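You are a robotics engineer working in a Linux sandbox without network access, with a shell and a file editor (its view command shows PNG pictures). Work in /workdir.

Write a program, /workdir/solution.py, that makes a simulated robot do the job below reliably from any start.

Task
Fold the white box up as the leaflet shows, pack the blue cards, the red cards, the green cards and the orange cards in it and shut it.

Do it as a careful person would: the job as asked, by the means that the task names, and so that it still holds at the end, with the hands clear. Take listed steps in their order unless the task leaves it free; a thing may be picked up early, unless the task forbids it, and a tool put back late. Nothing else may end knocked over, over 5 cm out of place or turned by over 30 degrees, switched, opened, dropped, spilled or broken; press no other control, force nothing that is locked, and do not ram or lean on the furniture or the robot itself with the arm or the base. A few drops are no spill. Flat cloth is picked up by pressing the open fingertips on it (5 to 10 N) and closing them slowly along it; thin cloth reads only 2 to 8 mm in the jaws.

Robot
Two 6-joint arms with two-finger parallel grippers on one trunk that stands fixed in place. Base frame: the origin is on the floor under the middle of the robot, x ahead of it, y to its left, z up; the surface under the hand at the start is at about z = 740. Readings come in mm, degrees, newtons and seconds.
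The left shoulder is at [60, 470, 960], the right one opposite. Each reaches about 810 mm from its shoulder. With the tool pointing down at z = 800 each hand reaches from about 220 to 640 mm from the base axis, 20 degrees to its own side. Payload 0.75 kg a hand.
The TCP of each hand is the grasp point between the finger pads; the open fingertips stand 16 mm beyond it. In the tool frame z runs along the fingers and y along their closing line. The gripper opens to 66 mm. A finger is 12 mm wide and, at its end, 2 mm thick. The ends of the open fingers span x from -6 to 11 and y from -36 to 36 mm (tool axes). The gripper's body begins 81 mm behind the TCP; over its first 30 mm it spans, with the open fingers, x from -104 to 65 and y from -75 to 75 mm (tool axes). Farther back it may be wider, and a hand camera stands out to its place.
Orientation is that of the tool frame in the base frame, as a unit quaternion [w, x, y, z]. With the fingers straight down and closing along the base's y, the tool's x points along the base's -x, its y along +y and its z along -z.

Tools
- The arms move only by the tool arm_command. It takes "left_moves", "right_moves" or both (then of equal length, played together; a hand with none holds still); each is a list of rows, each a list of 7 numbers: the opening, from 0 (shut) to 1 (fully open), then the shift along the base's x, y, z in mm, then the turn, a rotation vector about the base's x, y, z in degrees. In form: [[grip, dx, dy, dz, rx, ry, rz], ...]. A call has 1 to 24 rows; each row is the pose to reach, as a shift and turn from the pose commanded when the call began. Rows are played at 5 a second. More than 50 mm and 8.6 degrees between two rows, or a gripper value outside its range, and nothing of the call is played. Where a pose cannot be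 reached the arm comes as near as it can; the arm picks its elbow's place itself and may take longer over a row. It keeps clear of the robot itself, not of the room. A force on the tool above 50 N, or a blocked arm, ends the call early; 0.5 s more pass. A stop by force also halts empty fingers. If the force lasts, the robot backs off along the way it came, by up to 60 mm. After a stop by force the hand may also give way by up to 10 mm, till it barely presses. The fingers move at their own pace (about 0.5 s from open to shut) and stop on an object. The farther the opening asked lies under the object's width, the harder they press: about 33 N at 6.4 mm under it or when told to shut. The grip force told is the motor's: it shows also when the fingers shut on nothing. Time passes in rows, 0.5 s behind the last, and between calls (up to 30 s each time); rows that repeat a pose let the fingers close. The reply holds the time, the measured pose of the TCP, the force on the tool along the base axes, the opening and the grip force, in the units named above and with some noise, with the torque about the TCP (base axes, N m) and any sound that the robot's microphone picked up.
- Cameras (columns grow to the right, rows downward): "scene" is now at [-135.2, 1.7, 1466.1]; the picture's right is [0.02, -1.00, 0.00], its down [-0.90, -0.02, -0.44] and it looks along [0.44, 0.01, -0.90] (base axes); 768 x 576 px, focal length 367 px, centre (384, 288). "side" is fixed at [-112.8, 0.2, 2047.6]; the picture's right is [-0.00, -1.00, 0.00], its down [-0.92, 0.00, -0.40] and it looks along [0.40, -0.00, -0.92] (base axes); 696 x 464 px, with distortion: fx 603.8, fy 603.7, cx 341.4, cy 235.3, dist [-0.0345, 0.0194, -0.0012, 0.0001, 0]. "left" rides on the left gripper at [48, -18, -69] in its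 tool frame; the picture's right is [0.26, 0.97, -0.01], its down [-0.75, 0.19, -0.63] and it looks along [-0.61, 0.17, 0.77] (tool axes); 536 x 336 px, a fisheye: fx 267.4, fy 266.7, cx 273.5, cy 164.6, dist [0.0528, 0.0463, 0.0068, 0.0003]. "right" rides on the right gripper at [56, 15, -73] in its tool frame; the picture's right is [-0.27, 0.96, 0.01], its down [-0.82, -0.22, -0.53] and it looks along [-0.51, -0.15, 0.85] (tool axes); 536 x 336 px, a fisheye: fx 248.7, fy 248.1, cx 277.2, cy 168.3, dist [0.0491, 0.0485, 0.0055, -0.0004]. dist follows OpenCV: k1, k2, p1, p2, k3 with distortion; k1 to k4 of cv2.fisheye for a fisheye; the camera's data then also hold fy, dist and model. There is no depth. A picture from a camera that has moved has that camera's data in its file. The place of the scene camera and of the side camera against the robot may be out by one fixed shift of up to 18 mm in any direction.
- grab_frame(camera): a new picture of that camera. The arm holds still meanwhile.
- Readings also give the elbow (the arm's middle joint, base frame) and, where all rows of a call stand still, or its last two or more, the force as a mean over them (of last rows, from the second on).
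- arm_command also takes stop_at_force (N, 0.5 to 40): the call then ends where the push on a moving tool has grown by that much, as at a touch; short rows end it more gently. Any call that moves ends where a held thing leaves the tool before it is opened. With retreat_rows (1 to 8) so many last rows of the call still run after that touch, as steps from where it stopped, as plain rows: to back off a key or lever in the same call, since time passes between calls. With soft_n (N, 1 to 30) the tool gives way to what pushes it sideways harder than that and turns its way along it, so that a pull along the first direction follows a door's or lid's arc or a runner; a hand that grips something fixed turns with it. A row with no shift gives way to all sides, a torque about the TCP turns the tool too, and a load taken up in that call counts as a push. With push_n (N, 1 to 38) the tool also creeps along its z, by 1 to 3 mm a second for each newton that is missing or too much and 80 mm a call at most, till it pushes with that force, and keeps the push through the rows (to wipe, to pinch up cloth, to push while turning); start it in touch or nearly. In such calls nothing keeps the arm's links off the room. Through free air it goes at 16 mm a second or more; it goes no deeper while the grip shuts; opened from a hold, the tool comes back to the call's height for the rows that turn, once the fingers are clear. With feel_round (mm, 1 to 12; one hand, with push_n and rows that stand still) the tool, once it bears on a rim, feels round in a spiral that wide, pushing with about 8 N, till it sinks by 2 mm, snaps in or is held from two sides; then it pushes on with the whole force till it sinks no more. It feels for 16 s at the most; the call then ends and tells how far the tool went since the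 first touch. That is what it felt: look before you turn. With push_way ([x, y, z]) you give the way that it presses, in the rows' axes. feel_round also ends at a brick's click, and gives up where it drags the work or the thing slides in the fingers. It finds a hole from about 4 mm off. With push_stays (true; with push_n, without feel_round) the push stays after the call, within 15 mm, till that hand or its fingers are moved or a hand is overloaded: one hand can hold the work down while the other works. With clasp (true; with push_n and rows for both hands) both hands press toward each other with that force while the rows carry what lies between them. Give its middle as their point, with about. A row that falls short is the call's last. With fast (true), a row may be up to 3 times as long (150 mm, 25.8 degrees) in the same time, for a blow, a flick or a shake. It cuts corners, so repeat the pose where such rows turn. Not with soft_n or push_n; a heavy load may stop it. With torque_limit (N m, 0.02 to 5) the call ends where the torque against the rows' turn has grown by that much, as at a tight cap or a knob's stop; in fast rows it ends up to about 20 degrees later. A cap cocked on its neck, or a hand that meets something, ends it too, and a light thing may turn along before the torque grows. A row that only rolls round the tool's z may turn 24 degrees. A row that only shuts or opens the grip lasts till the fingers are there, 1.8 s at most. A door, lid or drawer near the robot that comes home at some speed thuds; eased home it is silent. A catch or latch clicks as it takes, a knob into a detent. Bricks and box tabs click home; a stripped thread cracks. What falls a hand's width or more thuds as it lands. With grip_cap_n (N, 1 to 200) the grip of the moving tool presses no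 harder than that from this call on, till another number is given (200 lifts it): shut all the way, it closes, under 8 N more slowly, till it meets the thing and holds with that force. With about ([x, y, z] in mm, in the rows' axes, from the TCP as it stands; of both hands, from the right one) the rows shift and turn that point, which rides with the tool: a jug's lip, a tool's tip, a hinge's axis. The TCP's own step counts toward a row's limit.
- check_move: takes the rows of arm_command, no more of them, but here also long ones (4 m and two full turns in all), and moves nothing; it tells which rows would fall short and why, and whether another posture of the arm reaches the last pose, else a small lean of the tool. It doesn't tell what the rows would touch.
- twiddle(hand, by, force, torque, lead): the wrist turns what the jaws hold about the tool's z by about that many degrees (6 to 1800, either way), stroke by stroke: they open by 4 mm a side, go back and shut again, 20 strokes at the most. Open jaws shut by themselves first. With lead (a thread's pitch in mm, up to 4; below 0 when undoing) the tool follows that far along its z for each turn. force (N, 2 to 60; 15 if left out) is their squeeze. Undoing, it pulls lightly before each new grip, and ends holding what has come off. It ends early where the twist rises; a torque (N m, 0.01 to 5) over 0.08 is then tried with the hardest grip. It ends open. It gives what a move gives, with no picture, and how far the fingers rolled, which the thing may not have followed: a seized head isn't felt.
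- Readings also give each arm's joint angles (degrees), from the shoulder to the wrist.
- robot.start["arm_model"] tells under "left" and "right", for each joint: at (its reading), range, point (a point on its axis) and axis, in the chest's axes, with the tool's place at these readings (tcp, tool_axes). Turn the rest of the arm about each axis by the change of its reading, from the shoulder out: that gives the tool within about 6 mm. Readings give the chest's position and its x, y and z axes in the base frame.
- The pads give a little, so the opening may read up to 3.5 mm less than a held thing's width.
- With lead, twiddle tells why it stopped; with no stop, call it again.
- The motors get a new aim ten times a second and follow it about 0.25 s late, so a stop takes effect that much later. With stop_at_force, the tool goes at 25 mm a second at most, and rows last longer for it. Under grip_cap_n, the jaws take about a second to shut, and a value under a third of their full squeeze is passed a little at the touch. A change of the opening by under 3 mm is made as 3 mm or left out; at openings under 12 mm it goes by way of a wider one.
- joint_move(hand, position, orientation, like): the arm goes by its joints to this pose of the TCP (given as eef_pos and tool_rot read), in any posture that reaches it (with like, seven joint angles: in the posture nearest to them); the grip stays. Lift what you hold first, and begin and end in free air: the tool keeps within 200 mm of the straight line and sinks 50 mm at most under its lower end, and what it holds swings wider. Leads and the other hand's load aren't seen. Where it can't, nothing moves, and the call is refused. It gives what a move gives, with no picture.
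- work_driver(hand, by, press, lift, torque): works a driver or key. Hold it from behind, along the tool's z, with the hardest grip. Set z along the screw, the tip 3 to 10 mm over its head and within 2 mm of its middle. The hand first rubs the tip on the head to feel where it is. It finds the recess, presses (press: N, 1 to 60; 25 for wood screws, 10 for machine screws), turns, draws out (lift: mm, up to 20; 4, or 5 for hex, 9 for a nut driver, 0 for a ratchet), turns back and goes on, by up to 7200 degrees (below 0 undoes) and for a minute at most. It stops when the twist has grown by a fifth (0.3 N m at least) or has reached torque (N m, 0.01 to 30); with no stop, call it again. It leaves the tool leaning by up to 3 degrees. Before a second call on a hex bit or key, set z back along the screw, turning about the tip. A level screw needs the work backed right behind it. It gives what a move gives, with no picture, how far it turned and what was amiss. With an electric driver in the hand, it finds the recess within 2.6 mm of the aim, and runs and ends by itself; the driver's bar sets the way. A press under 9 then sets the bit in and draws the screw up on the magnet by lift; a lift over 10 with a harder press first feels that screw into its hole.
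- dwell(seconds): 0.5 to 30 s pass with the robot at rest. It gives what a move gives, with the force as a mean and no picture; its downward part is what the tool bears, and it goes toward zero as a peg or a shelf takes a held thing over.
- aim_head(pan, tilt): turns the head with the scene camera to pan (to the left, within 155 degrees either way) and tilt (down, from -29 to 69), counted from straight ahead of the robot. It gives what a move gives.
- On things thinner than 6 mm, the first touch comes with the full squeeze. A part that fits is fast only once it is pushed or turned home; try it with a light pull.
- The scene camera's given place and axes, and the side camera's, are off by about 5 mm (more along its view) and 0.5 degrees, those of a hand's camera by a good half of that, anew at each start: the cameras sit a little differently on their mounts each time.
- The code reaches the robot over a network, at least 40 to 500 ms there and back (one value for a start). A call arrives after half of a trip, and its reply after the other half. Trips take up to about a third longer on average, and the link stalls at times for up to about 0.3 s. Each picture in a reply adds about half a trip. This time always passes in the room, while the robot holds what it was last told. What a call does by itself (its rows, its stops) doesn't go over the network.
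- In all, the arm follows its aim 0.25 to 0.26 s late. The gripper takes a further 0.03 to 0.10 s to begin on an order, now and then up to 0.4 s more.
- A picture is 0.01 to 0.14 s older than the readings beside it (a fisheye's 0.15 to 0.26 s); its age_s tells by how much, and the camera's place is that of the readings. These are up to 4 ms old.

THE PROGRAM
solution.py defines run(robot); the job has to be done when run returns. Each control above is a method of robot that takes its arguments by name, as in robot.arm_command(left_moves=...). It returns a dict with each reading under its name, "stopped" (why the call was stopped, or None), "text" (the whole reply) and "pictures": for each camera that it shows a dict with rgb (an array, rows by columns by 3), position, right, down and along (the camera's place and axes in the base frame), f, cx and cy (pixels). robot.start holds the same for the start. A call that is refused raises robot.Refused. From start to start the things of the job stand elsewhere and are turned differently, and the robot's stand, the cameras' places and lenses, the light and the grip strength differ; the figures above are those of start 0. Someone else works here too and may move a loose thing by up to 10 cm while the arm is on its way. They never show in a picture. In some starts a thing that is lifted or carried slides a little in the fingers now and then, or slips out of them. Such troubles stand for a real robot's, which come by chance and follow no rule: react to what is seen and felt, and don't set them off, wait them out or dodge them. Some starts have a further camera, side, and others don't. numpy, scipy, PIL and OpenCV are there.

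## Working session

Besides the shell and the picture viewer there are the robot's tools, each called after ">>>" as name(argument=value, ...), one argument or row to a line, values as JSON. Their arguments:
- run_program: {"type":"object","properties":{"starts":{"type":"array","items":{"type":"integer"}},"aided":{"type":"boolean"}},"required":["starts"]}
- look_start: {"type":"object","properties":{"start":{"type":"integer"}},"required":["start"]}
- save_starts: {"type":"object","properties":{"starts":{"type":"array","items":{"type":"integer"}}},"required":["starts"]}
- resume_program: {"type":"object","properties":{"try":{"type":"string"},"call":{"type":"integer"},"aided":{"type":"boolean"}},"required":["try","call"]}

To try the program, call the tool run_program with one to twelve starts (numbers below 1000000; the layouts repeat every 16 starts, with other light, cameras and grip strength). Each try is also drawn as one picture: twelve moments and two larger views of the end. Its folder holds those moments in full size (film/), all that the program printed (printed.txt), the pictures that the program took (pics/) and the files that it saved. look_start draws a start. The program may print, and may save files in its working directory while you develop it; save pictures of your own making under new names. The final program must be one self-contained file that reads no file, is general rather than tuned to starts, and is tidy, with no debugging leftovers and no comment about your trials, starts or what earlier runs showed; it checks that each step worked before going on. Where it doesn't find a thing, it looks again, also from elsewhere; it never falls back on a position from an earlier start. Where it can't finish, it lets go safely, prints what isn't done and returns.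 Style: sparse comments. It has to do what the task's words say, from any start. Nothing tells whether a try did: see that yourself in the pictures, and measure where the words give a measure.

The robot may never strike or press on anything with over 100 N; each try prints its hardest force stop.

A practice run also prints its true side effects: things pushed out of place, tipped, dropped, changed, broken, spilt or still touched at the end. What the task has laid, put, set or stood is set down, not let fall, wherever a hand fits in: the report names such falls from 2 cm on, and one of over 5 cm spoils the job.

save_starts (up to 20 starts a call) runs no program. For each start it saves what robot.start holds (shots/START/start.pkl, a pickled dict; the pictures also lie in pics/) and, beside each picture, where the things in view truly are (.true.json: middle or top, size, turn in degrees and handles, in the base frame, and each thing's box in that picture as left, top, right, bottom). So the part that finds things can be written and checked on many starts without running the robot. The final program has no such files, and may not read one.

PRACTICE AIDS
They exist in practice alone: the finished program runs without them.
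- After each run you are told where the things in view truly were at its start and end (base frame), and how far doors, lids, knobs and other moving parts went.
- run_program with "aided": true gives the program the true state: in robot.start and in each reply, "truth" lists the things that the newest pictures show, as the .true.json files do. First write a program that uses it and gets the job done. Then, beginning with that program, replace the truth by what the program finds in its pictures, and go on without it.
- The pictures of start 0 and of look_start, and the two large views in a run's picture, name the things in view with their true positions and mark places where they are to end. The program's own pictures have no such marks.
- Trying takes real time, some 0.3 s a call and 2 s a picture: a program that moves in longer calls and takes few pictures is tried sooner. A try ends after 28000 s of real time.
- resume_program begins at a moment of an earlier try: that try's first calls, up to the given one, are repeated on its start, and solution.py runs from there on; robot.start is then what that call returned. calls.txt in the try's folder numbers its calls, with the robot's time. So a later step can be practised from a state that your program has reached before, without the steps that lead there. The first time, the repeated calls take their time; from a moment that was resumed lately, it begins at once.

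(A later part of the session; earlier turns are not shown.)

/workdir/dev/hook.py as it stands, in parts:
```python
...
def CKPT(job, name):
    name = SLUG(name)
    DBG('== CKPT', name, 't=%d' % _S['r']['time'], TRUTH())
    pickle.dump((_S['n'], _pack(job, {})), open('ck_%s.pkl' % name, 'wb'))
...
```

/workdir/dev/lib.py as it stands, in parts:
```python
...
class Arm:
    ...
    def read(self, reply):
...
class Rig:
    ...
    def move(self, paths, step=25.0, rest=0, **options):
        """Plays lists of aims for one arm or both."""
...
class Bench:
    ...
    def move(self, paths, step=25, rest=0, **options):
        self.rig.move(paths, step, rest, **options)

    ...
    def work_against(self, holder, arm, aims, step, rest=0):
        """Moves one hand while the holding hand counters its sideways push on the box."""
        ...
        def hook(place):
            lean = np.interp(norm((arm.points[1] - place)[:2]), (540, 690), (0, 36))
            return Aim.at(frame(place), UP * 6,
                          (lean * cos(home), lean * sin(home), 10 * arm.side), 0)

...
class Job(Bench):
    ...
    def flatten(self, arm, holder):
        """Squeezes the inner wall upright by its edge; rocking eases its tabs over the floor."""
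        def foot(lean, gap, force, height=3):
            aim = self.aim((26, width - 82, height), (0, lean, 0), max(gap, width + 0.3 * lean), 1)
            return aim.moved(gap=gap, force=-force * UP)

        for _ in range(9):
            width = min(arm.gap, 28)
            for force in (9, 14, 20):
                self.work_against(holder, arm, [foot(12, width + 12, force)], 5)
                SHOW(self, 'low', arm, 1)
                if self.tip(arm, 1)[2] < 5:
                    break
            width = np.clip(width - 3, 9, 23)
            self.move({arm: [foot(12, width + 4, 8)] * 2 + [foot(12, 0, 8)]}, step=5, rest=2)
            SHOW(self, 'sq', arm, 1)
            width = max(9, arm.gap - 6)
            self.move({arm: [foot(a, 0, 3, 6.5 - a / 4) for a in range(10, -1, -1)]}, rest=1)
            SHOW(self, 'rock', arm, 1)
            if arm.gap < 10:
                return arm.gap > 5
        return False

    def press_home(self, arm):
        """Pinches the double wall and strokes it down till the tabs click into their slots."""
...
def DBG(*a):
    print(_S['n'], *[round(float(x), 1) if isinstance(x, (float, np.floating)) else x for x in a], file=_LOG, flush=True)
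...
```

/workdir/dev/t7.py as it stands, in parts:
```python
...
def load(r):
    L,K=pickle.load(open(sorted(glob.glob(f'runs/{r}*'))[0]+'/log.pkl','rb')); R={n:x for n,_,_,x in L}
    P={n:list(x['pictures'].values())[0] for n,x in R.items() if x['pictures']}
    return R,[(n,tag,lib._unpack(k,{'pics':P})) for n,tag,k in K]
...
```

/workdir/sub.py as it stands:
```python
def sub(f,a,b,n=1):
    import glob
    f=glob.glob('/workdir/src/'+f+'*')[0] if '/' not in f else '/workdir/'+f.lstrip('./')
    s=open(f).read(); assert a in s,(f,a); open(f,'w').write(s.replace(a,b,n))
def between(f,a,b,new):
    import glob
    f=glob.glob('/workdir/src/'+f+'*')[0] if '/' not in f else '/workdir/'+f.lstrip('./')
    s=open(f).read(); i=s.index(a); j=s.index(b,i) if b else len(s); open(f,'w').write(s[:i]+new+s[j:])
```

```bash
cd /workdir && cat src/a_core.py
```

```text
"""Fold the white mailer box, pack the four card packs in it and shut it.

Lengths are in mm, angles in degrees, forces in N.  The box frame has u away
from the robot, v toward the lid and z up from the table; it is mirrored where
the lid lies to the right, so that one set of moves serves both ways round.
"""
import re
from itertools import product

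import cv2
import numpy as np
from scipy.optimize import least_squares, linear_sum_assignment
from scipy.spatial.transform import Rotation

HANDS = ('left', 'right')
UP = np.array([0.0, 0.0, 1.0])
TABLE_Z = 740.0
OPEN = 66.0
TIP = np.array([3.2, 0.0, 16.0])
WRIST = np.array([0.0, 0.0, -200.0])
inv = np.linalg.inv
norm = np.linalg.norm


class Trouble(Exception):
    """An attempt that went wrong."""


class Unfinished(Exception):
    """A step that could not be done."""


def expect(condition, complaint):
    if not condition:
        raise Trouble(complaint)


# ---------------------------------------------------------------- geometry

def sin(a):
    return np.sin(np.radians(a))


def cos(a):
    return np.cos(np.radians(a))


def heading(v):
    return np.degrees(np.arctan2(v[1], v[0]))


def wrap(a, period=360):
    return (a + period / 2) % period - period / 2


def unit(v):
    v = np.asarray(v, float)
    return v / (norm(v, axis=-1, keepdims=True) + 1e-12)


def rot(vector):
    return Rotation.from_rotvec(vector, degrees=True).as_matrix()


def turn_of(matrix):
    return Rotation.from_matrix(matrix).as_rotvec(degrees=True)


def frame(position=(0, 0, 0), axes=np.eye(3)):
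    out = np.eye(4)
    out[:3, :3] = axes
    out[:3, 3] = position
    return out


def squared_up(columns):
    u, _, v = np.linalg.svd(np.array(columns, float).T)
    return u @ v


def apply(pose, points):
    return np.asarray(points, float) @ pose[:3, :3].T + pose[:3, 3]


def nudge(twist, pivot):
    axes = rot(twist[3:])
    return frame(twist[:3] + pivot - axes @ pivot, axes)


def difference(a, b):
    return np.r_[a[:3, 3] - b[:3, 3], turn_of(a[:3, :3] @ b[:3, :3].T)]


def attitude(lean_u, lean_v, spin):
    """Tool axes for a hand leaning that way; at spin 0 its camera is on the -u side."""
    z = -unit([sin(lean_u) / cos(lean_u), sin(lean_v) / cos(lean_v), 1])
    y = unit(np.cross(z, [-cos(spin), -sin(spin), 0]))
    return np.array([np.cross(y, z), y, z]).T


def read_pose(reply, hand):
    w, x, y, z = reply[hand + '_tool_rot']
    return frame(reply[hand + '_eef_pos'], Rotation.from_quat([x, y, z, w]).as_matrix())


class Aim:
    """A tool pose with an opening, and the force and upright torque that the tips exert there."""

    def __init__(self, pose, gap, force=(0, 0, 0), twist=0):
        self.pose, self.gap, self.force, self.twist = pose, gap, np.array(force, float), twist

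    @classmethod
    def at(cls, where, point, stance, gap, finger=0, force=(0, 0, 0)):
        """Puts a fingertip (finger: its side on the tool's y) on a point of a frame."""
        axes = attitude(*stance)
        tip = TIP + [0, finger * gap / 2, 0]
        local = frame(point - axes @ tip + UP * 5 * abs(axes[2, 0]), axes)
        mirror = np.diag([1, np.sign(np.linalg.det(where)), 1, 1])
        return cls(where @ local @ mirror, gap, where[:3, :3] @ force)

    def moved(self, shift=(0, 0, 0), gap=None, force=(0, 0, 0)):
        return Aim(frame(shift) @ self.pose, self.gap if gap is None else gap, force)

    def numbers(self):
        """Place, tilt from straight down and spin about the tool's own axis."""
        z = self.pose[:3, 2]
        tilt = unit(np.cross(z, UP)) * np.degrees(np.arctan2(norm(z[:2]), -z[2]))
        return np.r_[self.pose[:3, 3], tilt[:2], heading(-rot(-tilt) @ self.pose[:3, 0])]

    def toward(self, other, t):
        a, b = (np.r_[aim.numbers(), aim.gap, aim.force, aim.twist] for aim in (self, other))
        n = a + (b - a) * t
        return Aim(frame(n[:3], rot([*n[3:5], 0]) @ attitude(0, 0, n[5])), n[6], n[7:10], n[10])


# -------------------------------------------------------------------- arms

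class Arm:
    """Kinematics of one arm, with its sag, friction and softness."""

    JOINTS = [0, 1, 3, 4, 5, 6]
    FRICTION = np.array([0.25, 0.75, 0.43, 0.17, 0.17, 0.33])
    SOFTNESS = np.degrees(1e-3) / np.array([95.0, 265.0, 220.0, 60.0, 75.0, 20.0])
    BODY = [*product((-30, 10, 50), (-68, 68), (-111, -81))]

    def __init__(self, start, hand):
        model = start['arm_model'][hand]
        chest = np.array(start['chest position'])
        self.hand = hand
        self.side = 1 if hand == 'left' else -1
        self.home = np.array(model['at'])[self.JOINTS]
        self.points = np.array(model['point'])[self.JOINTS] + chest
        self.axes = unit(np.array(model['axis'])[self.JOINTS])
        self.limits = np.array(model['range'])[self.JOINTS]
        self.tool = frame(model['tcp'] + chest, squared_up(model['tool_axes']))
        self.offset = np.zeros(6)
        self.mount = np.eye(4)
        self.trim = np.zeros(6)
        self.sense = np.zeros(6)
        self.read(start)
        self.q = self.measured
        self.aim = Aim(self.forward(self.q), self.gap)
        self.command = self.forward(self.q - 0.72 * self.sag(*self.chain(self.q)[:2]))

    def chain(self, q):
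        """Tool pose, Jacobian and the joints' places."""
        turns = rot(self.axes * (q - self.home)[:, None])
        axes, points = np.empty((6, 3)), np.empty((6, 3))
        turned, shift = np.eye(3), np.zeros(3)
        for j in range(6):
            axes[j], points[j] = turned @ self.axes[j], turned @ self.points[j] + shift
            turned = turned @ turns[j]
            shift = points[j] - turned @ self.points[j]
        pose = frame(shift, turned) @ self.tool
        return pose, np.vstack([np.cross(axes, pose[:3, 3] - points).T, axes.T]), points

    def forward(self, q):
        return self.chain(q)[0]

    def inverse(self, pose, q):
        for _ in range(40):
            now, jacobian, _ = self.chain(q)
            error = difference(pose, now)
            if abs(error).max() < 0.01:
                return q
            error[3:] = np.radians(error[3:])
            step = np.degrees(np.linalg.solve(jacobian, error))
            q = q + step * min(1, 20 / abs(step).max())
        return None

    @staticmethod
    def sag(pose, jacobian):
        hand = -np.cross(jacobian[3:].T, pose[:3, 2])[:, 2]
        wrist = (-jacobian[2] - 200 * hand) / 300
        return np.array([0, 0.9 * wrist[1] - 0.3 * wrist[2] + 0.25 * hand[1],
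                         0.7 * wrist[2], 0.55 * hand[3], 0.5 * hand[4], 0])

    def read(self, reply):
        self.reading = read_pose(reply, self.hand)
        self.angles = list(reply[self.hand + '_joint angles'])
        rough = np.array(self.angles)[self.JOINTS]
        finer = self.inverse(self.reading, rough)
        self.measured = rough if finer is None else finer
        self.gap = reply[self.hand + '_finger_gap']
        self.force = -np.array(reply[self.hand + '_ft_force'])

    @property
    def pose(self):
        return self.forward(self.measured + self.offset)

    def is_slack(self):
        """Whether it was told to push hard and does not."""
        return norm(self.aim.force) > 20 and self.force @ unit(self.aim.force) < 8

    def span(self, pose):
        return apply(pose, WRIST) - self.points[1]

    def eased(self, pose):
        """The pose, leaned a little toward the shoulder where the arm would be stretched out."""
        axis = np.cross(pose[:3, :3] @ (TIP - WRIST), unit(self.span(pose)))
        lean = np.clip(np.degrees((norm(self.span(pose)) - 573) / norm(axis)), 0, 8)
        return nudge(np.r_[0, 0, 0, unit(axis) * lean], apply(pose, TIP)) @ pose

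    def cleared(self, pose):
        """The pose, leaned a little ahead where the gripper's body would meet the robot's stand."""
        x, _, z = apply(pose, self.BODY).T
        lean = np.clip(np.minimum(188 - x, 862 - z).max() / 1.5, 0, 10)
        return nudge(np.r_[0, 0, 0, 0, lean, 0], apply(pose, TIP)) @ pose

    def strain(self, aim):
        """Zero for an easy pose; grows toward the ends of the reach and of the joints."""
        reach = norm(self.span(aim.pose))
        q = self.inverse(aim.pose, self.home) if reach < 590 else None
        if q is None:
            return 1000.0
        room = min(np.delete(q - self.limits[:, 0], 2).min(), (self.limits[:, 1] - q).min())
        return 3 * (max(0, reach - 560) + max(0, 25 - room) + max(0, 30 - q[4]))

    def rows(self, aims, step):
        """The way through these aims, cut into short rows."""
        rows, last = [], self.aim
        for aim in aims:
            change = aim.numbers() - last.numbers()
            count = 1 + int(max(norm(change[:3]) / step, norm(change[3:]) / 6.5,
                                norm(aim.force - last.force) / 8))
            rows += [last.toward(aim, (k + 1) / count) for k in range(count)]
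            last = aim
        return rows

    def order(self, aim):
        """The pose to command next so that the tool truly follows the aim."""
        q = self.inverse(self.eased(aim.pose), self.q)
        expect(q is not None, f'a place is out of reach of the {self.hand} arm')
        self.sense = np.clip(self.sense + (q - self.q) / 0.2, -1, 1)
        self.q, self.aim = q, aim
        pose, jacobian, _ = self.chain(q)
        load = np.r_[aim.force, np.cross(pose[:3, :3] @ TIP, aim.force) + aim.twist * UP]
        lead = self.trim + self.FRICTION * self.sense + self.SOFTNESS * (load @ jacobian)
        return self.cleared(self.forward(q - self.offset - self.sag(pose, jacobian) + lead))
```

```bash
cd /workdir && cat dev/hook.py dev/prim.py | head -190; cat dev/all.py
```

```text
import pickle, base64, zlib, traceback
np.set_printoptions(precision=1, suppress=True, linewidth=220)
_LOG = open('log.txt', 'w')
_S = dict(n=0, truth={}, log=[])
def DBG(*a):
    print(_S['n'], *[round(float(x), 1) if isinstance(x, (float, np.floating)) else x for x in a], file=_LOG, flush=True)
_SHORT = lambda n: n.replace('white box ', '').replace('right ', 'R').replace('left ', 'L').replace('front ear', 'fe').replace('back ear', 'be').replace('lid wing', 'wing').replace(' wall', '').replace('wall ', '').replace('lid flap', 'flap')
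def TRUTH():
    t = _S['truth']
    if 'white box' not in t: return ''
    b = t['white box']
    now = np.r_[b['centre'], b['yaw'], b['tilt']]; moved = abs(now - _LAST.get('@', 0)).max() > 1.5
    if moved: _LAST['@'] = now
    return '| ' + (_I(now) + ' ') * int(moved) + ' '.join('%s=%.0f' % (_SHORT(k), v['now']) for k, v in sorted(t.items()) if 'now' in v and _changed(k, v['now']))
def SHOW(job, tag, arm, finger=0):
    Bi = inv(job.box.pose); tip = TIP + [0, finger * np.sign(np.linalg.det(Bi)) * arm.gap / 2, 0]
    a, b = apply(Bi @ arm.aim.pose, tip), apply(Bi @ arm.pose, tip)
    DBG(tag, _I(b), 'd' + _I(b - a), 'F' + _I(Bi[:3, :3] @ _S['r'][arm.hand + '_ft_force']), 'g%.1f' % arm.gap, TRUTH())
class _Spy:
    def __init__(s, robot): s._r = robot; s.Refused = robot.Refused; s.start = robot.start; s._see(robot.start)
    def _see(s, r):
        if 'truth' in r: _S['truth'].update({x['name']: x for x in r['truth']})
        if 'left_eef_pos' in r: _S['r'] = r
    def __getattr__(s, name):
        f = getattr(s._r, name)
        def g(**kw):
            r = f(**kw); _S['n'] += 1; s._see(r)
            for p in r['pictures'].values(): p['n'] = _S['n']
            _S['log'].append((_S['n'], name, kw, r))
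            ex = [l[:260] for l in r['text'].split('\n') if not l.startswith(('left_', 'right_', 'chest', 'head pan', 'time:', 'left joints', 'right joints', 'taken', 'every row', 'stops so far', 'stopped in'))]
            if ex or r['stopped']: DBG('  !!', (r['stopped'] or '')[:90], ex)
            return r
        return g
_KEEP = []
def KEEP(tag, **kw): _KEEP.append((_S['n'], tag, pickle.loads(pickle.dumps(_pack({**kw, 'truth': _S['truth']}, {})))))
def _pack(o, memo):
    if type(o).__name__ in globals() and type(o) is globals()[type(o).__name__] and hasattr(o, '__dict__'):
        if isinstance(o, _Spy): return ('@spy',)
        if isinstance(o, View): return ('@view', o.data.get('n'), o.pose, o.pivot, o.doubt)
        if id(o) in memo: return ('@ref', id(o))
        memo[id(o)] = 1
        return ('@obj', id(o), type(o).__name__, _pack(o.__dict__, memo))
    if isinstance(o, dict): return {k: _pack(v, memo) for k, v in o.items()}
    if isinstance(o, list): return [_pack(v, memo) for v in o]
    return o
def _unpack(o, memo):
    if isinstance(o, tuple) and o and isinstance(o[0], str) and o[0][0] == '@':
        if o[0] == '@spy': return memo['spy']
        if o[0] == '@ref': return memo[o[1]]
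        if o[0] == '@view':
            if 'pics' not in memo: return None
            v = View(memo['pics'][o[1]]); v.pose, v.pivot, v.doubt = o[2:]; return v
        x = memo[o[1]] = object.__new__(globals()[o[2]]); x.__dict__.update(_unpack(o[3], memo)); return x
    if isinstance(o, dict): return {k: _unpack(v, memo) for k, v in o.items()}
    if isinstance(o, list): return [_unpack(v, memo) for v in o]
    return o
def SLUG(n): return n.replace('folding the ', '').replace('packing the ', '').replace(' cards', '').split(' the ')[0].replace(' ', '')
def CKPT(job, name):
    name = SLUG(name)
    DBG('== CKPT', name, 't=%d' % _S['r']['time'], TRUTH())
    pickle.dump((_S['n'], _pack(job, {})), open('ck_%s.pkl' % name, 'wb'))
def PIC(job, *cams):
    for c in cams: KEEP('pic', view=job.rig.view(c if isinstance(c, str) else c.hand), box=job.box)
    pass
Aim.twist = 0
def run(robot):
    spy = _Spy(robot)
    try:
        if RESUME:
            _S['n'], st = pickle.loads(zlib.decompress(base64.b64decode(RESUME[1])))
            job = _unpack(st, {'spy': spy})
        else: job = Job(spy)
        main(job, RESUME and RESUME[0])
    except Exception:
        DBG(' '.join(l.strip() for l in traceback.format_exc().split('\n') if '^^' not in l).replace('File "solution.py",', '')[-500:]); print('EXC')
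    finally:
        pickle.dump((_S['log'], _KEEP), open('log.pkl', 'wb'))
_TN = {'far side': 'right side', 'near side': 'left side', 'front': 'front wall', 'top': 'wall top', 'inner': 'inner wall', 'back': 'back wall', 'lid': 'lid', 'flap': 'lid flap', 'far wing': 'right lid wing', 'near wing': 'left lid wing',
       'far front ear': 'right front ear', 'near front ear': 'left front ear', 'far back ear': 'right back ear', 'near back ear': 'left back ear'}
def TANG(job):
    sw = (lambda n: n) if np.linalg.det(job.box.pose) > 0 else (lambda n: n.replace('right', '#').replace('left', 'right').replace('#', 'left'))
    return {k: _S['truth']['white box ' + sw(v)] for k, v in _TN.items() if 'white box ' + sw(v) in _S['truth']}
def TPOSE(job):
    t = _S['truth']['white box']
    return frame([*t['centre'][:2], 0], rot(UP * wrap(t['yaw'], 180)))
def CHEAT(job, cam='scene'):
    PIC(job, cam); now = TPOSE(job)
    if not hasattr(job, '_t0'): job._t0 = inv(now) @ job.box.pose
    job.box = Box(now @ job._t0, {**job.box.angles, **{k: v['now'] for k, v in TANG(job).items()}})
_LAST = {}
def _changed(k, v):
    if abs(_LAST.get(k, 0) - v) < 1.5: return False
    _LAST[k] = v; return True
def _I(v): return '(' + ' '.join('%d' % round(x) for x in v) + ')'
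def ERR(job):
    if 'white box' not in _S['truth']: return ' '.join('%s=%d' % (''.join(w[0] for w in k.split()) if ' ' in k else k, v) for k, v in job.box.angles.items() if _changed('v' + k, v / 3))
    T = TPOSE(job); d = np.r_[job.box.pose[:2, 3] - T[:2, 3], 0]
    if not hasattr(job, '_d0'): job._d0 = d
    bad = ['%s%+d' % (''.join(w[0] for w in k.split()) if ' ' in k else k, job.box.angles[k] - v['now']) for k, v in TANG(job).items() if abs(job.box.angles[k] - v['now']) > 6]
    return 'err %.1f %.1f y%.1f ' % (*(d - job._d0)[:2], wrap(heading(job.box.pose[:, 0]) - heading(T[:, 0]))) + ' '.join(bad) + TRUTH()
def PERR(job, c, p):
    t = _S['truth'].get(c + ' cards')
    if not t: return '%s%s s%.1f' % (c[0], _I([*p.place[:2], heading(p.pose[:, 0])]), p.score)
    size = sorted(t['size']); yaw = t['yaw'] + 90 * (t['size'][1] > t['size'][0])
    return '%s%s s%.1f' % (c[0], _I([*(p.place - job._d0 - t['centre'])[:2], wrap(heading(p.pose[:, 0]) - yaw, 180), p.size[1] - size[1]]), p.score)
DRY = False
def main(job, resumed):
    steps = job.steps(); names = [SLUG(s[0]) for s in steps]
    for s in steps[names.index(resumed) + 1 if resumed else 0:]:
        job.insist(*s, tries=TRIES)
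        if SLUG(s[0]) == UNTIL: return
    job.park(); DBG('DONE'); print('DONE')
```

```bash
cd /workdir
cat > dev/mid.py <<'E'
# python3 dev/mid.py RUN_start SRCDIR CKPT METHOD CALL -> runs/RUN_start/ck_mid.pkl
import sys,glob,pickle,os
run,src,ck,meth,N=sys.argv[1:6]; N=int(N)
code=''.join(open(f).read() for f in sorted(glob.glob(src+'/*.py')))+open('dev/hook.py').read().replace("open('log.txt', 'w')","open('/dev/null','w')")
G={'__name__':'m'}; exec(code,G)
L,K=pickle.load(open(f'runs/{run}/log.pkl','rb')); R={n:(name,kw,r) for n,name,kw,r in L}
n0,st=pickle.load(open(f'runs/{run}/ck_{ck}.pkl','rb'))
class Rob:
    class Refused(Exception): pass
    start=R[n0][2]
    def __getattr__(s,name):
        def f(**kw):
            nm,k,r=R[G['_S']['n']+1]; assert nm==name,(nm,name)
            for key in k:
                if key.endswith('moves'): assert abs(G['np'].array(k[key])-kw[key]).max()<0.05,key
            return r
        return f
spy=G['_Spy'](Rob()); G['_S']['n']=n0; job=G['_unpack'](st,{'spy':spy})
def SHOW(job,*a):
    if G['_S']['n']==N:
        pickle.dump((N,G['_pack'](job,{})),open(f'runs/{run}/ck_mid.pkl','wb')); print(run,N,R[N][2]['time'],a[0]); sys.stdout.flush(); os._exit(0)
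G['SHOW']=SHOW
getattr(job,meth)()
E
for a in "086_start208 src 300" "067_start27 src_067 308" "069_start35 src_069 259" "069_start39 src_069 315" "071_start44 src_070 298" "071_start51 src_070 276"; do set -- $a; python3 dev/mid.py $1 $2 raising lock_front $3 2>&1 | tail -1; done
```

```text
086_start208 300 693.0 rolled
067_start27 308 590.1 rolled
069_start35 259 527.4 rolled
069_start39 315 596.0 rolled
071_start44 298 601.2 rolled
071_start51 276 634.5 rolled
```

```bash
cd /workdir && cp -r src src_085 && PYTHONPATH=. python3 - <<'E'
from sub import *
sub('e_','''        for _ in range(9):
            width = min(arm.gap, 28)
''','''        width = 28
        self.work_against(holder, arm, [foot(-8, 40, 12, 6)], 5)
        SHOW(self, 'low0', arm, 1)
        width = 20
        self.move({arm: [foot(-8, 30, 6, 5), foot(-8, 0, 6, 5)]}, step=5, rest=2)
        SHOW(self, 'sq0', arm, 1)
        for _ in range(9):
            width = min(arm.gap, 28)
''')
E
cat > dev/mk33.py <<'E'
import pickle,zlib,base64,glob
D={}
for f in glob.glob('runs/*/ck_mid.pkl'):
    b=open(f,'rb').read(); n=pickle.loads(b)[0]
    L,K=pickle.load(open(f.replace('ck_mid','log'),'rb'))
    D[[r for m,_,_,r in L if m==n][0]['time']]=base64.b64encode(zlib.compress(b)).decode()
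open('dev/e33.py','w').write('MID=%r\n'%D+'''
_run=run
def run(robot):
    global RESUME
    RESUME=('mid',MID[min(MID,key=lambda t:abs(t-robot.start['time']))]); _run(robot)
def main(job, resumed):
    self=job; arm, holder = self.front_arm, self.lid_arm
    if self.flatten(arm, holder): self.press_home(arm)
    DBG('clicks',job.rig.clicks); print('DONE')
''')
E
python3 dev/mk33.py && ./build e33
```

```text
(no output)
```

>>> resume_program(
  try="runs/086_start208",
  call=300,
  aided=true,
)

```text
start 208: the program ran to its end; ended at 715 s after 11 calls; force stops 0; side effects: cardbox is still touched; cardbox front is still touched; cardbox inner is still touched; cardbox left side is still touched; picture: runs/087_start208/film.png
truly, at the start (base frame, mm): white box middle [396.0, -119.0, 742.0], turned -13.0 degrees; blue cards middle [296.0, -354.0, 750.0], turned 15.0 degrees; white box inside top [396.0, -117.0, 743.0], turned -13.0 degrees; red cards middle [373.0, 264.0, 750.0], turned -36.0 degrees; green cards middle [515.0, -391.0, 750.0], turned -160.0 degrees; orange cards middle [445.0, 348.0, 750.0], turned 169.0 degrees; white box left lid wing middle [327.0, 114.0, 742.0], turned to 0.0 degrees (shut 90.0, open 0.0); white box inner wall middle [358.0, -276.0, 742.0], turned to -0.0 degrees (shut 90.0, open 0.0); white box wall top middle [365.0, -250.0, 742.0], turned to -0.0 degrees (shut 90.0, open 0.0); white box right front ear middle [498.0, -254.0, 742.0], turned to -0.0 degrees (shut 90.0, open 0.0); white box front wall middle [371.0, -222.0, 742.0], turned to -0.0 degrees (shut 90.0, open 0.0); white box lid middle [444.0, 83.0, 742.0], turned to 0.0 degrees (shut 90.0, open 0.0); white box left back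 ear middle [293.0, 14.0, 742.0], turned to 0.0 degrees (shut 90.0, open 0.0); white box lid flap middle [466.0, 177.0, 742.0], turned to 0.0 degrees (shut 90.0, open 0.0); white box back wall middle [420.0, -16.0, 742.0], turned to -0.0 degrees (shut 90.0, open 0.0); white box right side middle [523.0, -149.0, 742.0], turned to 0.0 degrees (shut 90.0, open 0.0)
truly, at the end (base frame, mm): white box middle [408.0, -133.0, 742.0], turned 0.0 degrees; blue cards middle [293.0, -374.0, 750.0], turned 0.0 degrees; white box inside top [408.0, -131.0, 743.0], turned 0.0 degrees; red cards middle [321.0, 349.0, 750.0], turned 0.0 degrees; green cards middle [515.0, -391.0, 750.0], turned -160.0 degrees; orange cards middle [445.0, 348.0, 750.0], turned 169.0 degrees; white box wall top middle [408.0, -212.0, 791.0], turned to 83.6 degrees (shut 90.0, open 0.0); white box inner wall middle [408.0, -208.0, 768.0], turned to 96.9 degrees (shut 90.0, open 0.0); white box front wall middle [408.0, -215.0, 767.0], turned to 89.6 degrees (shut 90.0, open 0.0); white box left side middle [302.0, -133.0, 767.0], turned to 90.5 degrees (shut 90.0, open 0.0); white box right front ear middle [486.0, -212.0, 767.0], turned to 89.6 degrees (shut 90.0, open 0.0); white box left back ear middle [330.0, -51.0, 766.0], turned to 82.9 degrees (shut 90.0, open 0.0); white box right side middle [515.0, -134.0, 767.0], turned to 88.8 degrees (shut 90.0, open 0.0); white box left front ear middle [331.0, -211.0, 766.0], turned to 89.6 degrees (shut 90.0, open 0.0); white box back wall middle [409.0, -27.0, 742.0], turned to 0.0 degrees (shut 90.0, open 0.0); white box right back ear middle [488.0, -56.0, 767.0], turned to 92.0 degrees (shut 90.0, open 0.0)
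truly, parts that move: white box left lid wing turns from 90 (shut) to 0 (open) degrees: 0 at the start, 0 to 1.5 on the way, 1.4 at the end; white box inner wall turns from 90 (shut) to 0 (open) degrees: -0 at the start, -0 to 114.2 on the way, 96.9 at the end; white box wall top turns from 90 (shut) to 0 (open) degrees: -0 at the start, -0 to 157.1 on the way, 83.6 at the end; white box right front ear turns from 90 (shut) to 0 (open) degrees: -0 at the start, -0.2 to 172 on the way, 89.6 at the end; white box front wall turns from 90 (shut) to 0 (open) degrees: -0 at the start, -0 to 91.5 on the way, 89.6 at the end; white box lid turns from 90 (shut) to 0 (open) degrees: 0 at the start, 0 to 1.6 on the way, -0 at the end; white box left back ear turns from 90 (shut) to 0 (open) degrees: 0 at the start, -11.2 to 172 on the way, 82.9 at the end; white box lid flap turns from 90 (shut) to 0 (open) degrees: 0 at the start, 0 to 0 on the way, 0 at the end
DONE
```

```bash
cd /workdir; cut -c1-150 runs/087_start208/log.txt
```

```text
301 low0 (29 -56 4) d(3 -2 -2) F(8 5 2) g39.4 | (407 -135 742 -1 0) front=90 inner=52 Lbe=83 Lfe=91 Lside=90 Rbe=92 Rfe=92 Rside=92 top=99
302 sq0 (27 -65 2) d(1 -7 -4) F(-5 -8 3) g25.3 | (406 -137 742 -2 0) front=89 inner=62 Rfe=90 top=97
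303 low (28 -62 1) d(2 -5 -2) F(-4 -5 9) g36.9 | inner=58
304 sq (31 -78 5) d(5 -12 0) F(-6 -10 15) g13.9 | (408 -133 742 0 0) front=90 inner=107 Rside=90 top=73
305 rock (32 -78 7) d(6 -4 1) F(7 4 -2) g8.2 | inner=114 Rside=88 top=66
306 eased (32 -82 7) d(6 -4 2) F(7 3 -1) g8.8 | inner=106 top=74
307   !!  ['heard: click, click']
310 push 10 14 (28 -82 23) d(2 -4 2) F(-1 -2 22) g9.0 | inner=97 top=83
311 clicks 2
```

>>> resume_program(
  try="runs/071_start44",
  call=298,
  aided=true,
)

```text
start 44: the program ran to its end; ended at 629 s after 14 calls; force stops 0; side effects: cardbox is still touched; cardbox front is still touched; cardbox inner is still touched; cardbox left side is still touched; picture: runs/088_start44/film.png
truly, at the start (base frame, mm): white box middle [401.0, -1.0, 742.0], turned 7.0 degrees; blue cards middle [533.0, 395.0, 749.0], turned 81.0 degrees; white box inside top [401.0, 0.0, 743.0], turned 7.0 degrees; red cards middle [432.0, -282.0, 749.0], turned 125.0 degrees; green cards middle [311.0, 410.0, 749.0], turned -127.0 degrees; orange cards middle [641.0, -221.0, 749.0], turned -64.0 degrees; white box wall top middle [418.0, -135.0, 742.0], turned to -0.0 degrees (shut 90.0, open 0.0); white box inner wall middle [422.0, -162.0, 742.0], turned to -0.0 degrees (shut 90.0, open 0.0); white box front wall middle [415.0, -107.0, 742.0], turned to -0.0 degrees (shut 90.0, open 0.0); white box left front ear middle [285.0, -125.0, 742.0], turned to -0.0 degrees (shut 90.0, open 0.0); white box lid middle [374.0, 204.0, 742.0], turned to 0.0 degrees (shut 90.0, open 0.0); white box back wall middle [387.0, 104.0, 742.0], turned to -0.0 degrees (shut 90.0, open 0.0); white box right front ear middle [545.0,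 -91.0, 742.0], turned to -0.0 degrees (shut 90.0, open 0.0); white box left side middle [271.0, -18.0, 742.0], turned to 0.0 degrees (shut 90.0, open 0.0); white box lid flap middle [362.0, 300.0, 742.0], turned to 0.0 degrees (shut 90.0, open 0.0); white box left lid wing middle [254.0, 192.0, 742.0], turned to 0.0 degrees (shut 90.0, open 0.0)
truly, at the end (base frame, mm): white box middle [417.0, -121.0, 742.0], turned 1.0 degrees; blue cards middle [533.0, 395.0, 749.0], turned 81.0 degrees; white box inside top [417.0, -119.0, 743.0], turned 1.0 degrees; red cards middle [431.0, -369.0, 749.0], turned 0.0 degrees; green cards middle [311.0, 410.0, 749.0], turned -127.0 degrees; orange cards middle [582.0, -318.0, 749.0], turned 0.0 degrees; white box wall top middle [419.0, -200.0, 791.0], turned to 83.7 degrees (shut 90.0, open 0.0); white box inner wall middle [419.0, -196.0, 767.0], turned to 96.8 degrees (shut 90.0, open 0.0); white box front wall middle [419.0, -203.0, 766.0], turned to 89.6 degrees (shut 90.0, open 0.0); white box left side middle [312.0, -124.0, 766.0], turned to 91.3 degrees (shut 90.0, open 0.0); white box right front ear middle [497.0, -198.0, 767.0], turned to 89.7 degrees (shut 90.0, open 0.0); white box left back ear middle [336.0, -40.0, 765.0], turned to 79.1 degrees (shut 90.0, open 0.0); white box left front ear middle [343.0, -201.0, 765.0], turned to 89.6 degrees (shut 90.0, open 0.0); white box right side middle [524.0, -119.0, 766.0], turned to 88.8 degrees (shut 90.0, open 0.0); white box back wall middle [415.0, -15.0, 742.0], turned to 0.0 degrees (shut 90.0, open 0.0); white box right back ear middle [495.0, -41.0, 767.0], turned to 90.7 degrees (shut 90.0, open 0.0)
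truly, parts that move: white box wall top turns from 90 (shut) to 0 (open) degrees: -0 at the start, -0 to 157.8 on the way, 83.7 at the end; white box inner wall turns from 90 (shut) to 0 (open) degrees: -0 at the start, -0 to 110.6 on the way, 96.8 at the end; white box front wall turns from 90 (shut) to 0 (open) degrees: -0 at the start, -0 to 91.6 on the way, 89.6 at the end; white box left front ear turns from 90 (shut) to 0 (open) degrees: -0 at the start, -4.7 to 172 on the way, 89.6 at the end; white box lid turns from 90 (shut) to 0 (open) degrees: 0 at the start, 0 to 1.6 on the way, -0 at the end; white box back wall turns from 90 (shut) to 0 (open) degrees: -0 at the start, -0.5 to 0.9 on the way, 0 at the end; white box right front ear turns from 90 (shut) to 0 (open) degrees: -0 at the start, -1.2 to 172 on the way, 89.7 at the end; white box left side turns from 90 (shut) to 0 (open) degrees: 0 at the start, 0 to 138 on the way, 91.3 at the end
DONE
```

>>> resume_program(
  try="runs/067_start27",
  call=308,
  aided=true,
)

```text
start 27: the program ran to its end; ended at 609 s after 11 calls; force stops 0; side effects: cardbox is still touched; cardbox front is still touched; cardbox inner is still touched; cardbox left side is still touched; picture: runs/089_start27/film.png
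truly, at the start (base frame, mm): white box middle [444.0, -25.0, 751.0], turned -9.0 degrees; blue cards middle [711.0, 285.0, 759.0], turned -15.0 degrees; white box inside top [445.0, -23.0, 753.0], turned -9.0 degrees; red cards middle [461.0, -294.0, 759.0], turned -95.0 degrees; green cards middle [335.0, 339.0, 759.0], turned -119.0 degrees; orange cards middle [622.0, -263.0, 759.0], turned 171.0 degrees; white box inner wall middle [418.0, -184.0, 751.0], turned to -0.0 degrees (shut 90.0, open 0.0); white box wall top middle [422.0, -157.0, 751.0], turned to -0.0 degrees (shut 90.0, open 0.0); white box front wall middle [427.0, -130.0, 751.0], turned to -0.0 degrees (shut 90.0, open 0.0); white box left front ear middle [298.0, -110.0, 751.0], turned to -0.0 degrees (shut 90.0, open 0.0); white box left back ear middle [332.0, 101.0, 751.0], turned to 0.0 degrees (shut 90.0, open 0.0); white box right front ear middle [556.0, -152.0, 751.0], turned to -0.0 degrees (shut 90.0, open 0.0); white box left lid wing middle [359.0, 202.0, 751.0], turned to 0.0 degrees (shut 90.0, open 0.0); white box left side middle [315.0, -4.0, 751.0], turned to 0.0 degrees (shut 90.0, open 0.0); white box back wall middle [462.0, 80.0, 751.0], turned to -0.0 degrees (shut 90.0, open 0.0); white box lid middle [478.0, 180.0, 751.0], turned to 0.0 degrees (shut 90.0, open 0.0)
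truly, at the end (base frame, mm): white box middle [413.0, -130.0, 751.0], turned -1.0 degrees; blue cards middle [711.0, 285.0, 759.0], turned -15.0 degrees; white box inside top [413.0, -128.0, 753.0], turned -1.0 degrees; red cards middle [465.0, -371.0, 759.0], turned 179.0 degrees; green cards middle [336.0, 363.0, 759.0], turned -180.0 degrees; orange cards middle [622.0, -263.0, 759.0], turned 171.0 degrees; white box wall top middle [412.0, -208.0, 800.0], turned to 89.9 degrees (shut 90.0, open 0.0); white box inner wall middle [412.0, -205.0, 776.0], turned to 90.7 degrees (shut 90.0, open 0.0); white box front wall middle [412.0, -211.0, 776.0], turned to 89.8 degrees (shut 90.0, open 0.0); white box left side middle [307.0, -128.0, 776.0], turned to 90.8 degrees (shut 90.0, open 0.0); white box right front ear middle [490.0, -209.0, 776.0], turned to 89.6 degrees (shut 90.0, open 0.0); white box left back ear middle [335.0, -46.0, 775.0], turned to 81.4 degrees (shut 90.0, open 0.0); white box left front ear middle [336.0, -207.0, 775.0], turned to 89.6 degrees (shut 90.0, open 0.0); white box right side middle [520.0, -131.0, 776.0], turned to 89.2 degrees (shut 90.0, open 0.0); white box back wall middle [415.0, -23.0, 751.0], turned to 0.0 degrees (shut 90.0, open 0.0); white box right back ear middle [494.0, -53.0, 776.0], turned to 91.1 degrees (shut 90.0, open 0.0)
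truly, parts that move: white box inner wall turns from 90 (shut) to 0 (open) degrees: -0 at the start, -0 to 106.1 on the way, 90.7 at the end; white box wall top turns from 90 (shut) to 0 (open) degrees: -0 at the start, -0 to 157.9 on the way, 89.9 at the end; white box front wall turns from 90 (shut) to 0 (open) degrees: -0 at the start, -0 to 91.5 on the way, 89.8 at the end; white box left front ear turns from 90 (shut) to 0 (open) degrees: -0 at the start, -4 to 172 on the way, 89.6 at the end; white box left back ear turns from 90 (shut) to 0 (open) degrees: 0 at the start, -8.1 to 172 on the way, 81.4 at the end; white box right front ear turns from 90 (shut) to 0 (open) degrees: -0 at the start, -1.9 to 172 on the way, 89.6 at the end; white box left lid wing turns from 90 (shut) to 0 (open) degrees: 0 at the start, 0 to 0 on the way, 0 at the end; white box left side turns from 90 (shut) to 0 (open) degrees: 0 at the start, -1.1 to 136.8 on the way, 90.8 at the end
DONE
```

```bash
cd /workdir; cut -c1-150 runs/088_start44/log.txt runs/089_start27/log.txt
```

```text
299 low0 (31 -54 6) d(5 0 0) F(12 7 1) g39.5 | (418 -119 742 2 0) front=89 inner=57 Lbe=79 Lfe=90 Lside=91 Rbe=91 Rfe=90 Rside=90 top=98
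300 sq0 (28 -60 4) d(2 -2 -2) F(-2 -4 1) g25.2 | (417 -122 742 1 0) inner=62
301 low (29 -60 3) d(3 -3 0) F(-4 -5 9) g37.2 | 
302 sq (28 -62 4) d(2 -3 1) F(-4 -6 11) g29.1 | front=91 inner=71 Lfe=93 Rfe=92 top=89
303 rock (28 -72 8) d(2 -9 2) F(1 -1 4) g13.6 | inner=102 Lfe=90 Rfe=90 Rside=88 top=71
304 low (25 -64 3) d(-1 3 0) F(-3 -2 9) g26.9 | inner=80 top=83
305 sq (26 -68 4) d(0 -1 2) F(-6 -7 11) g22.2 | inner=94 Lfe=92 Rfe=92 top=74
306 rock (26 -77 7) d(0 -7 0) F(2 0 2) g8.2 | inner=111 Lfe=90 Rfe=90 top=70
307 eased (26 -81 7) d(0 -3 2) F(4 2 0) g9.0 | inner=104 top=76
308   !!  ['heard: click, click']
311 push 10 14 (26 -81 24) d(0 -3 3) F(-1 -1 21) g8.9 | inner=97 top=84
312 clicks 2
309 low0 (25 -51 5) d(-1 3 -1) F(9 8 0) g39.6 | (411 -133 751 -2 0) front=90 inner=47 Lbe=81 Lfe=92 Lside=91 Rbe=91 Rfe=92 Rside=92 top=99
310 sq0 (24 -63 3) d(-2 -5 -3) F(-6 -6 4) g25.4 | front=89 inner=62 Lfe=90 Rfe=90 top=97
311 low (25 -59 2) d(-1 -2 -1) F(-6 -6 10) g36.6 | inner=55
312 sq (26 -61 3) d(0 -4 0) F(-7 -9 11) g31.4 | front=90 inner=61 Rside=90
313 rock (29 -75 5) d(3 -10 -1) F(5 1 0) g8.6 | (413 -130 751 -1 0) inner=106 Rside=88 top=74
314   !!  ['heard: click, click']
314 eased (29 -79 6) d(3 -1 1) F(8 5 -4) g8.9 | inner=99 top=82
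318 push 10 14 (26 -79 21) d(0 -1 0) F(-1 -2 15) g9.2 | inner=91 top=90
319 clicks 2
```

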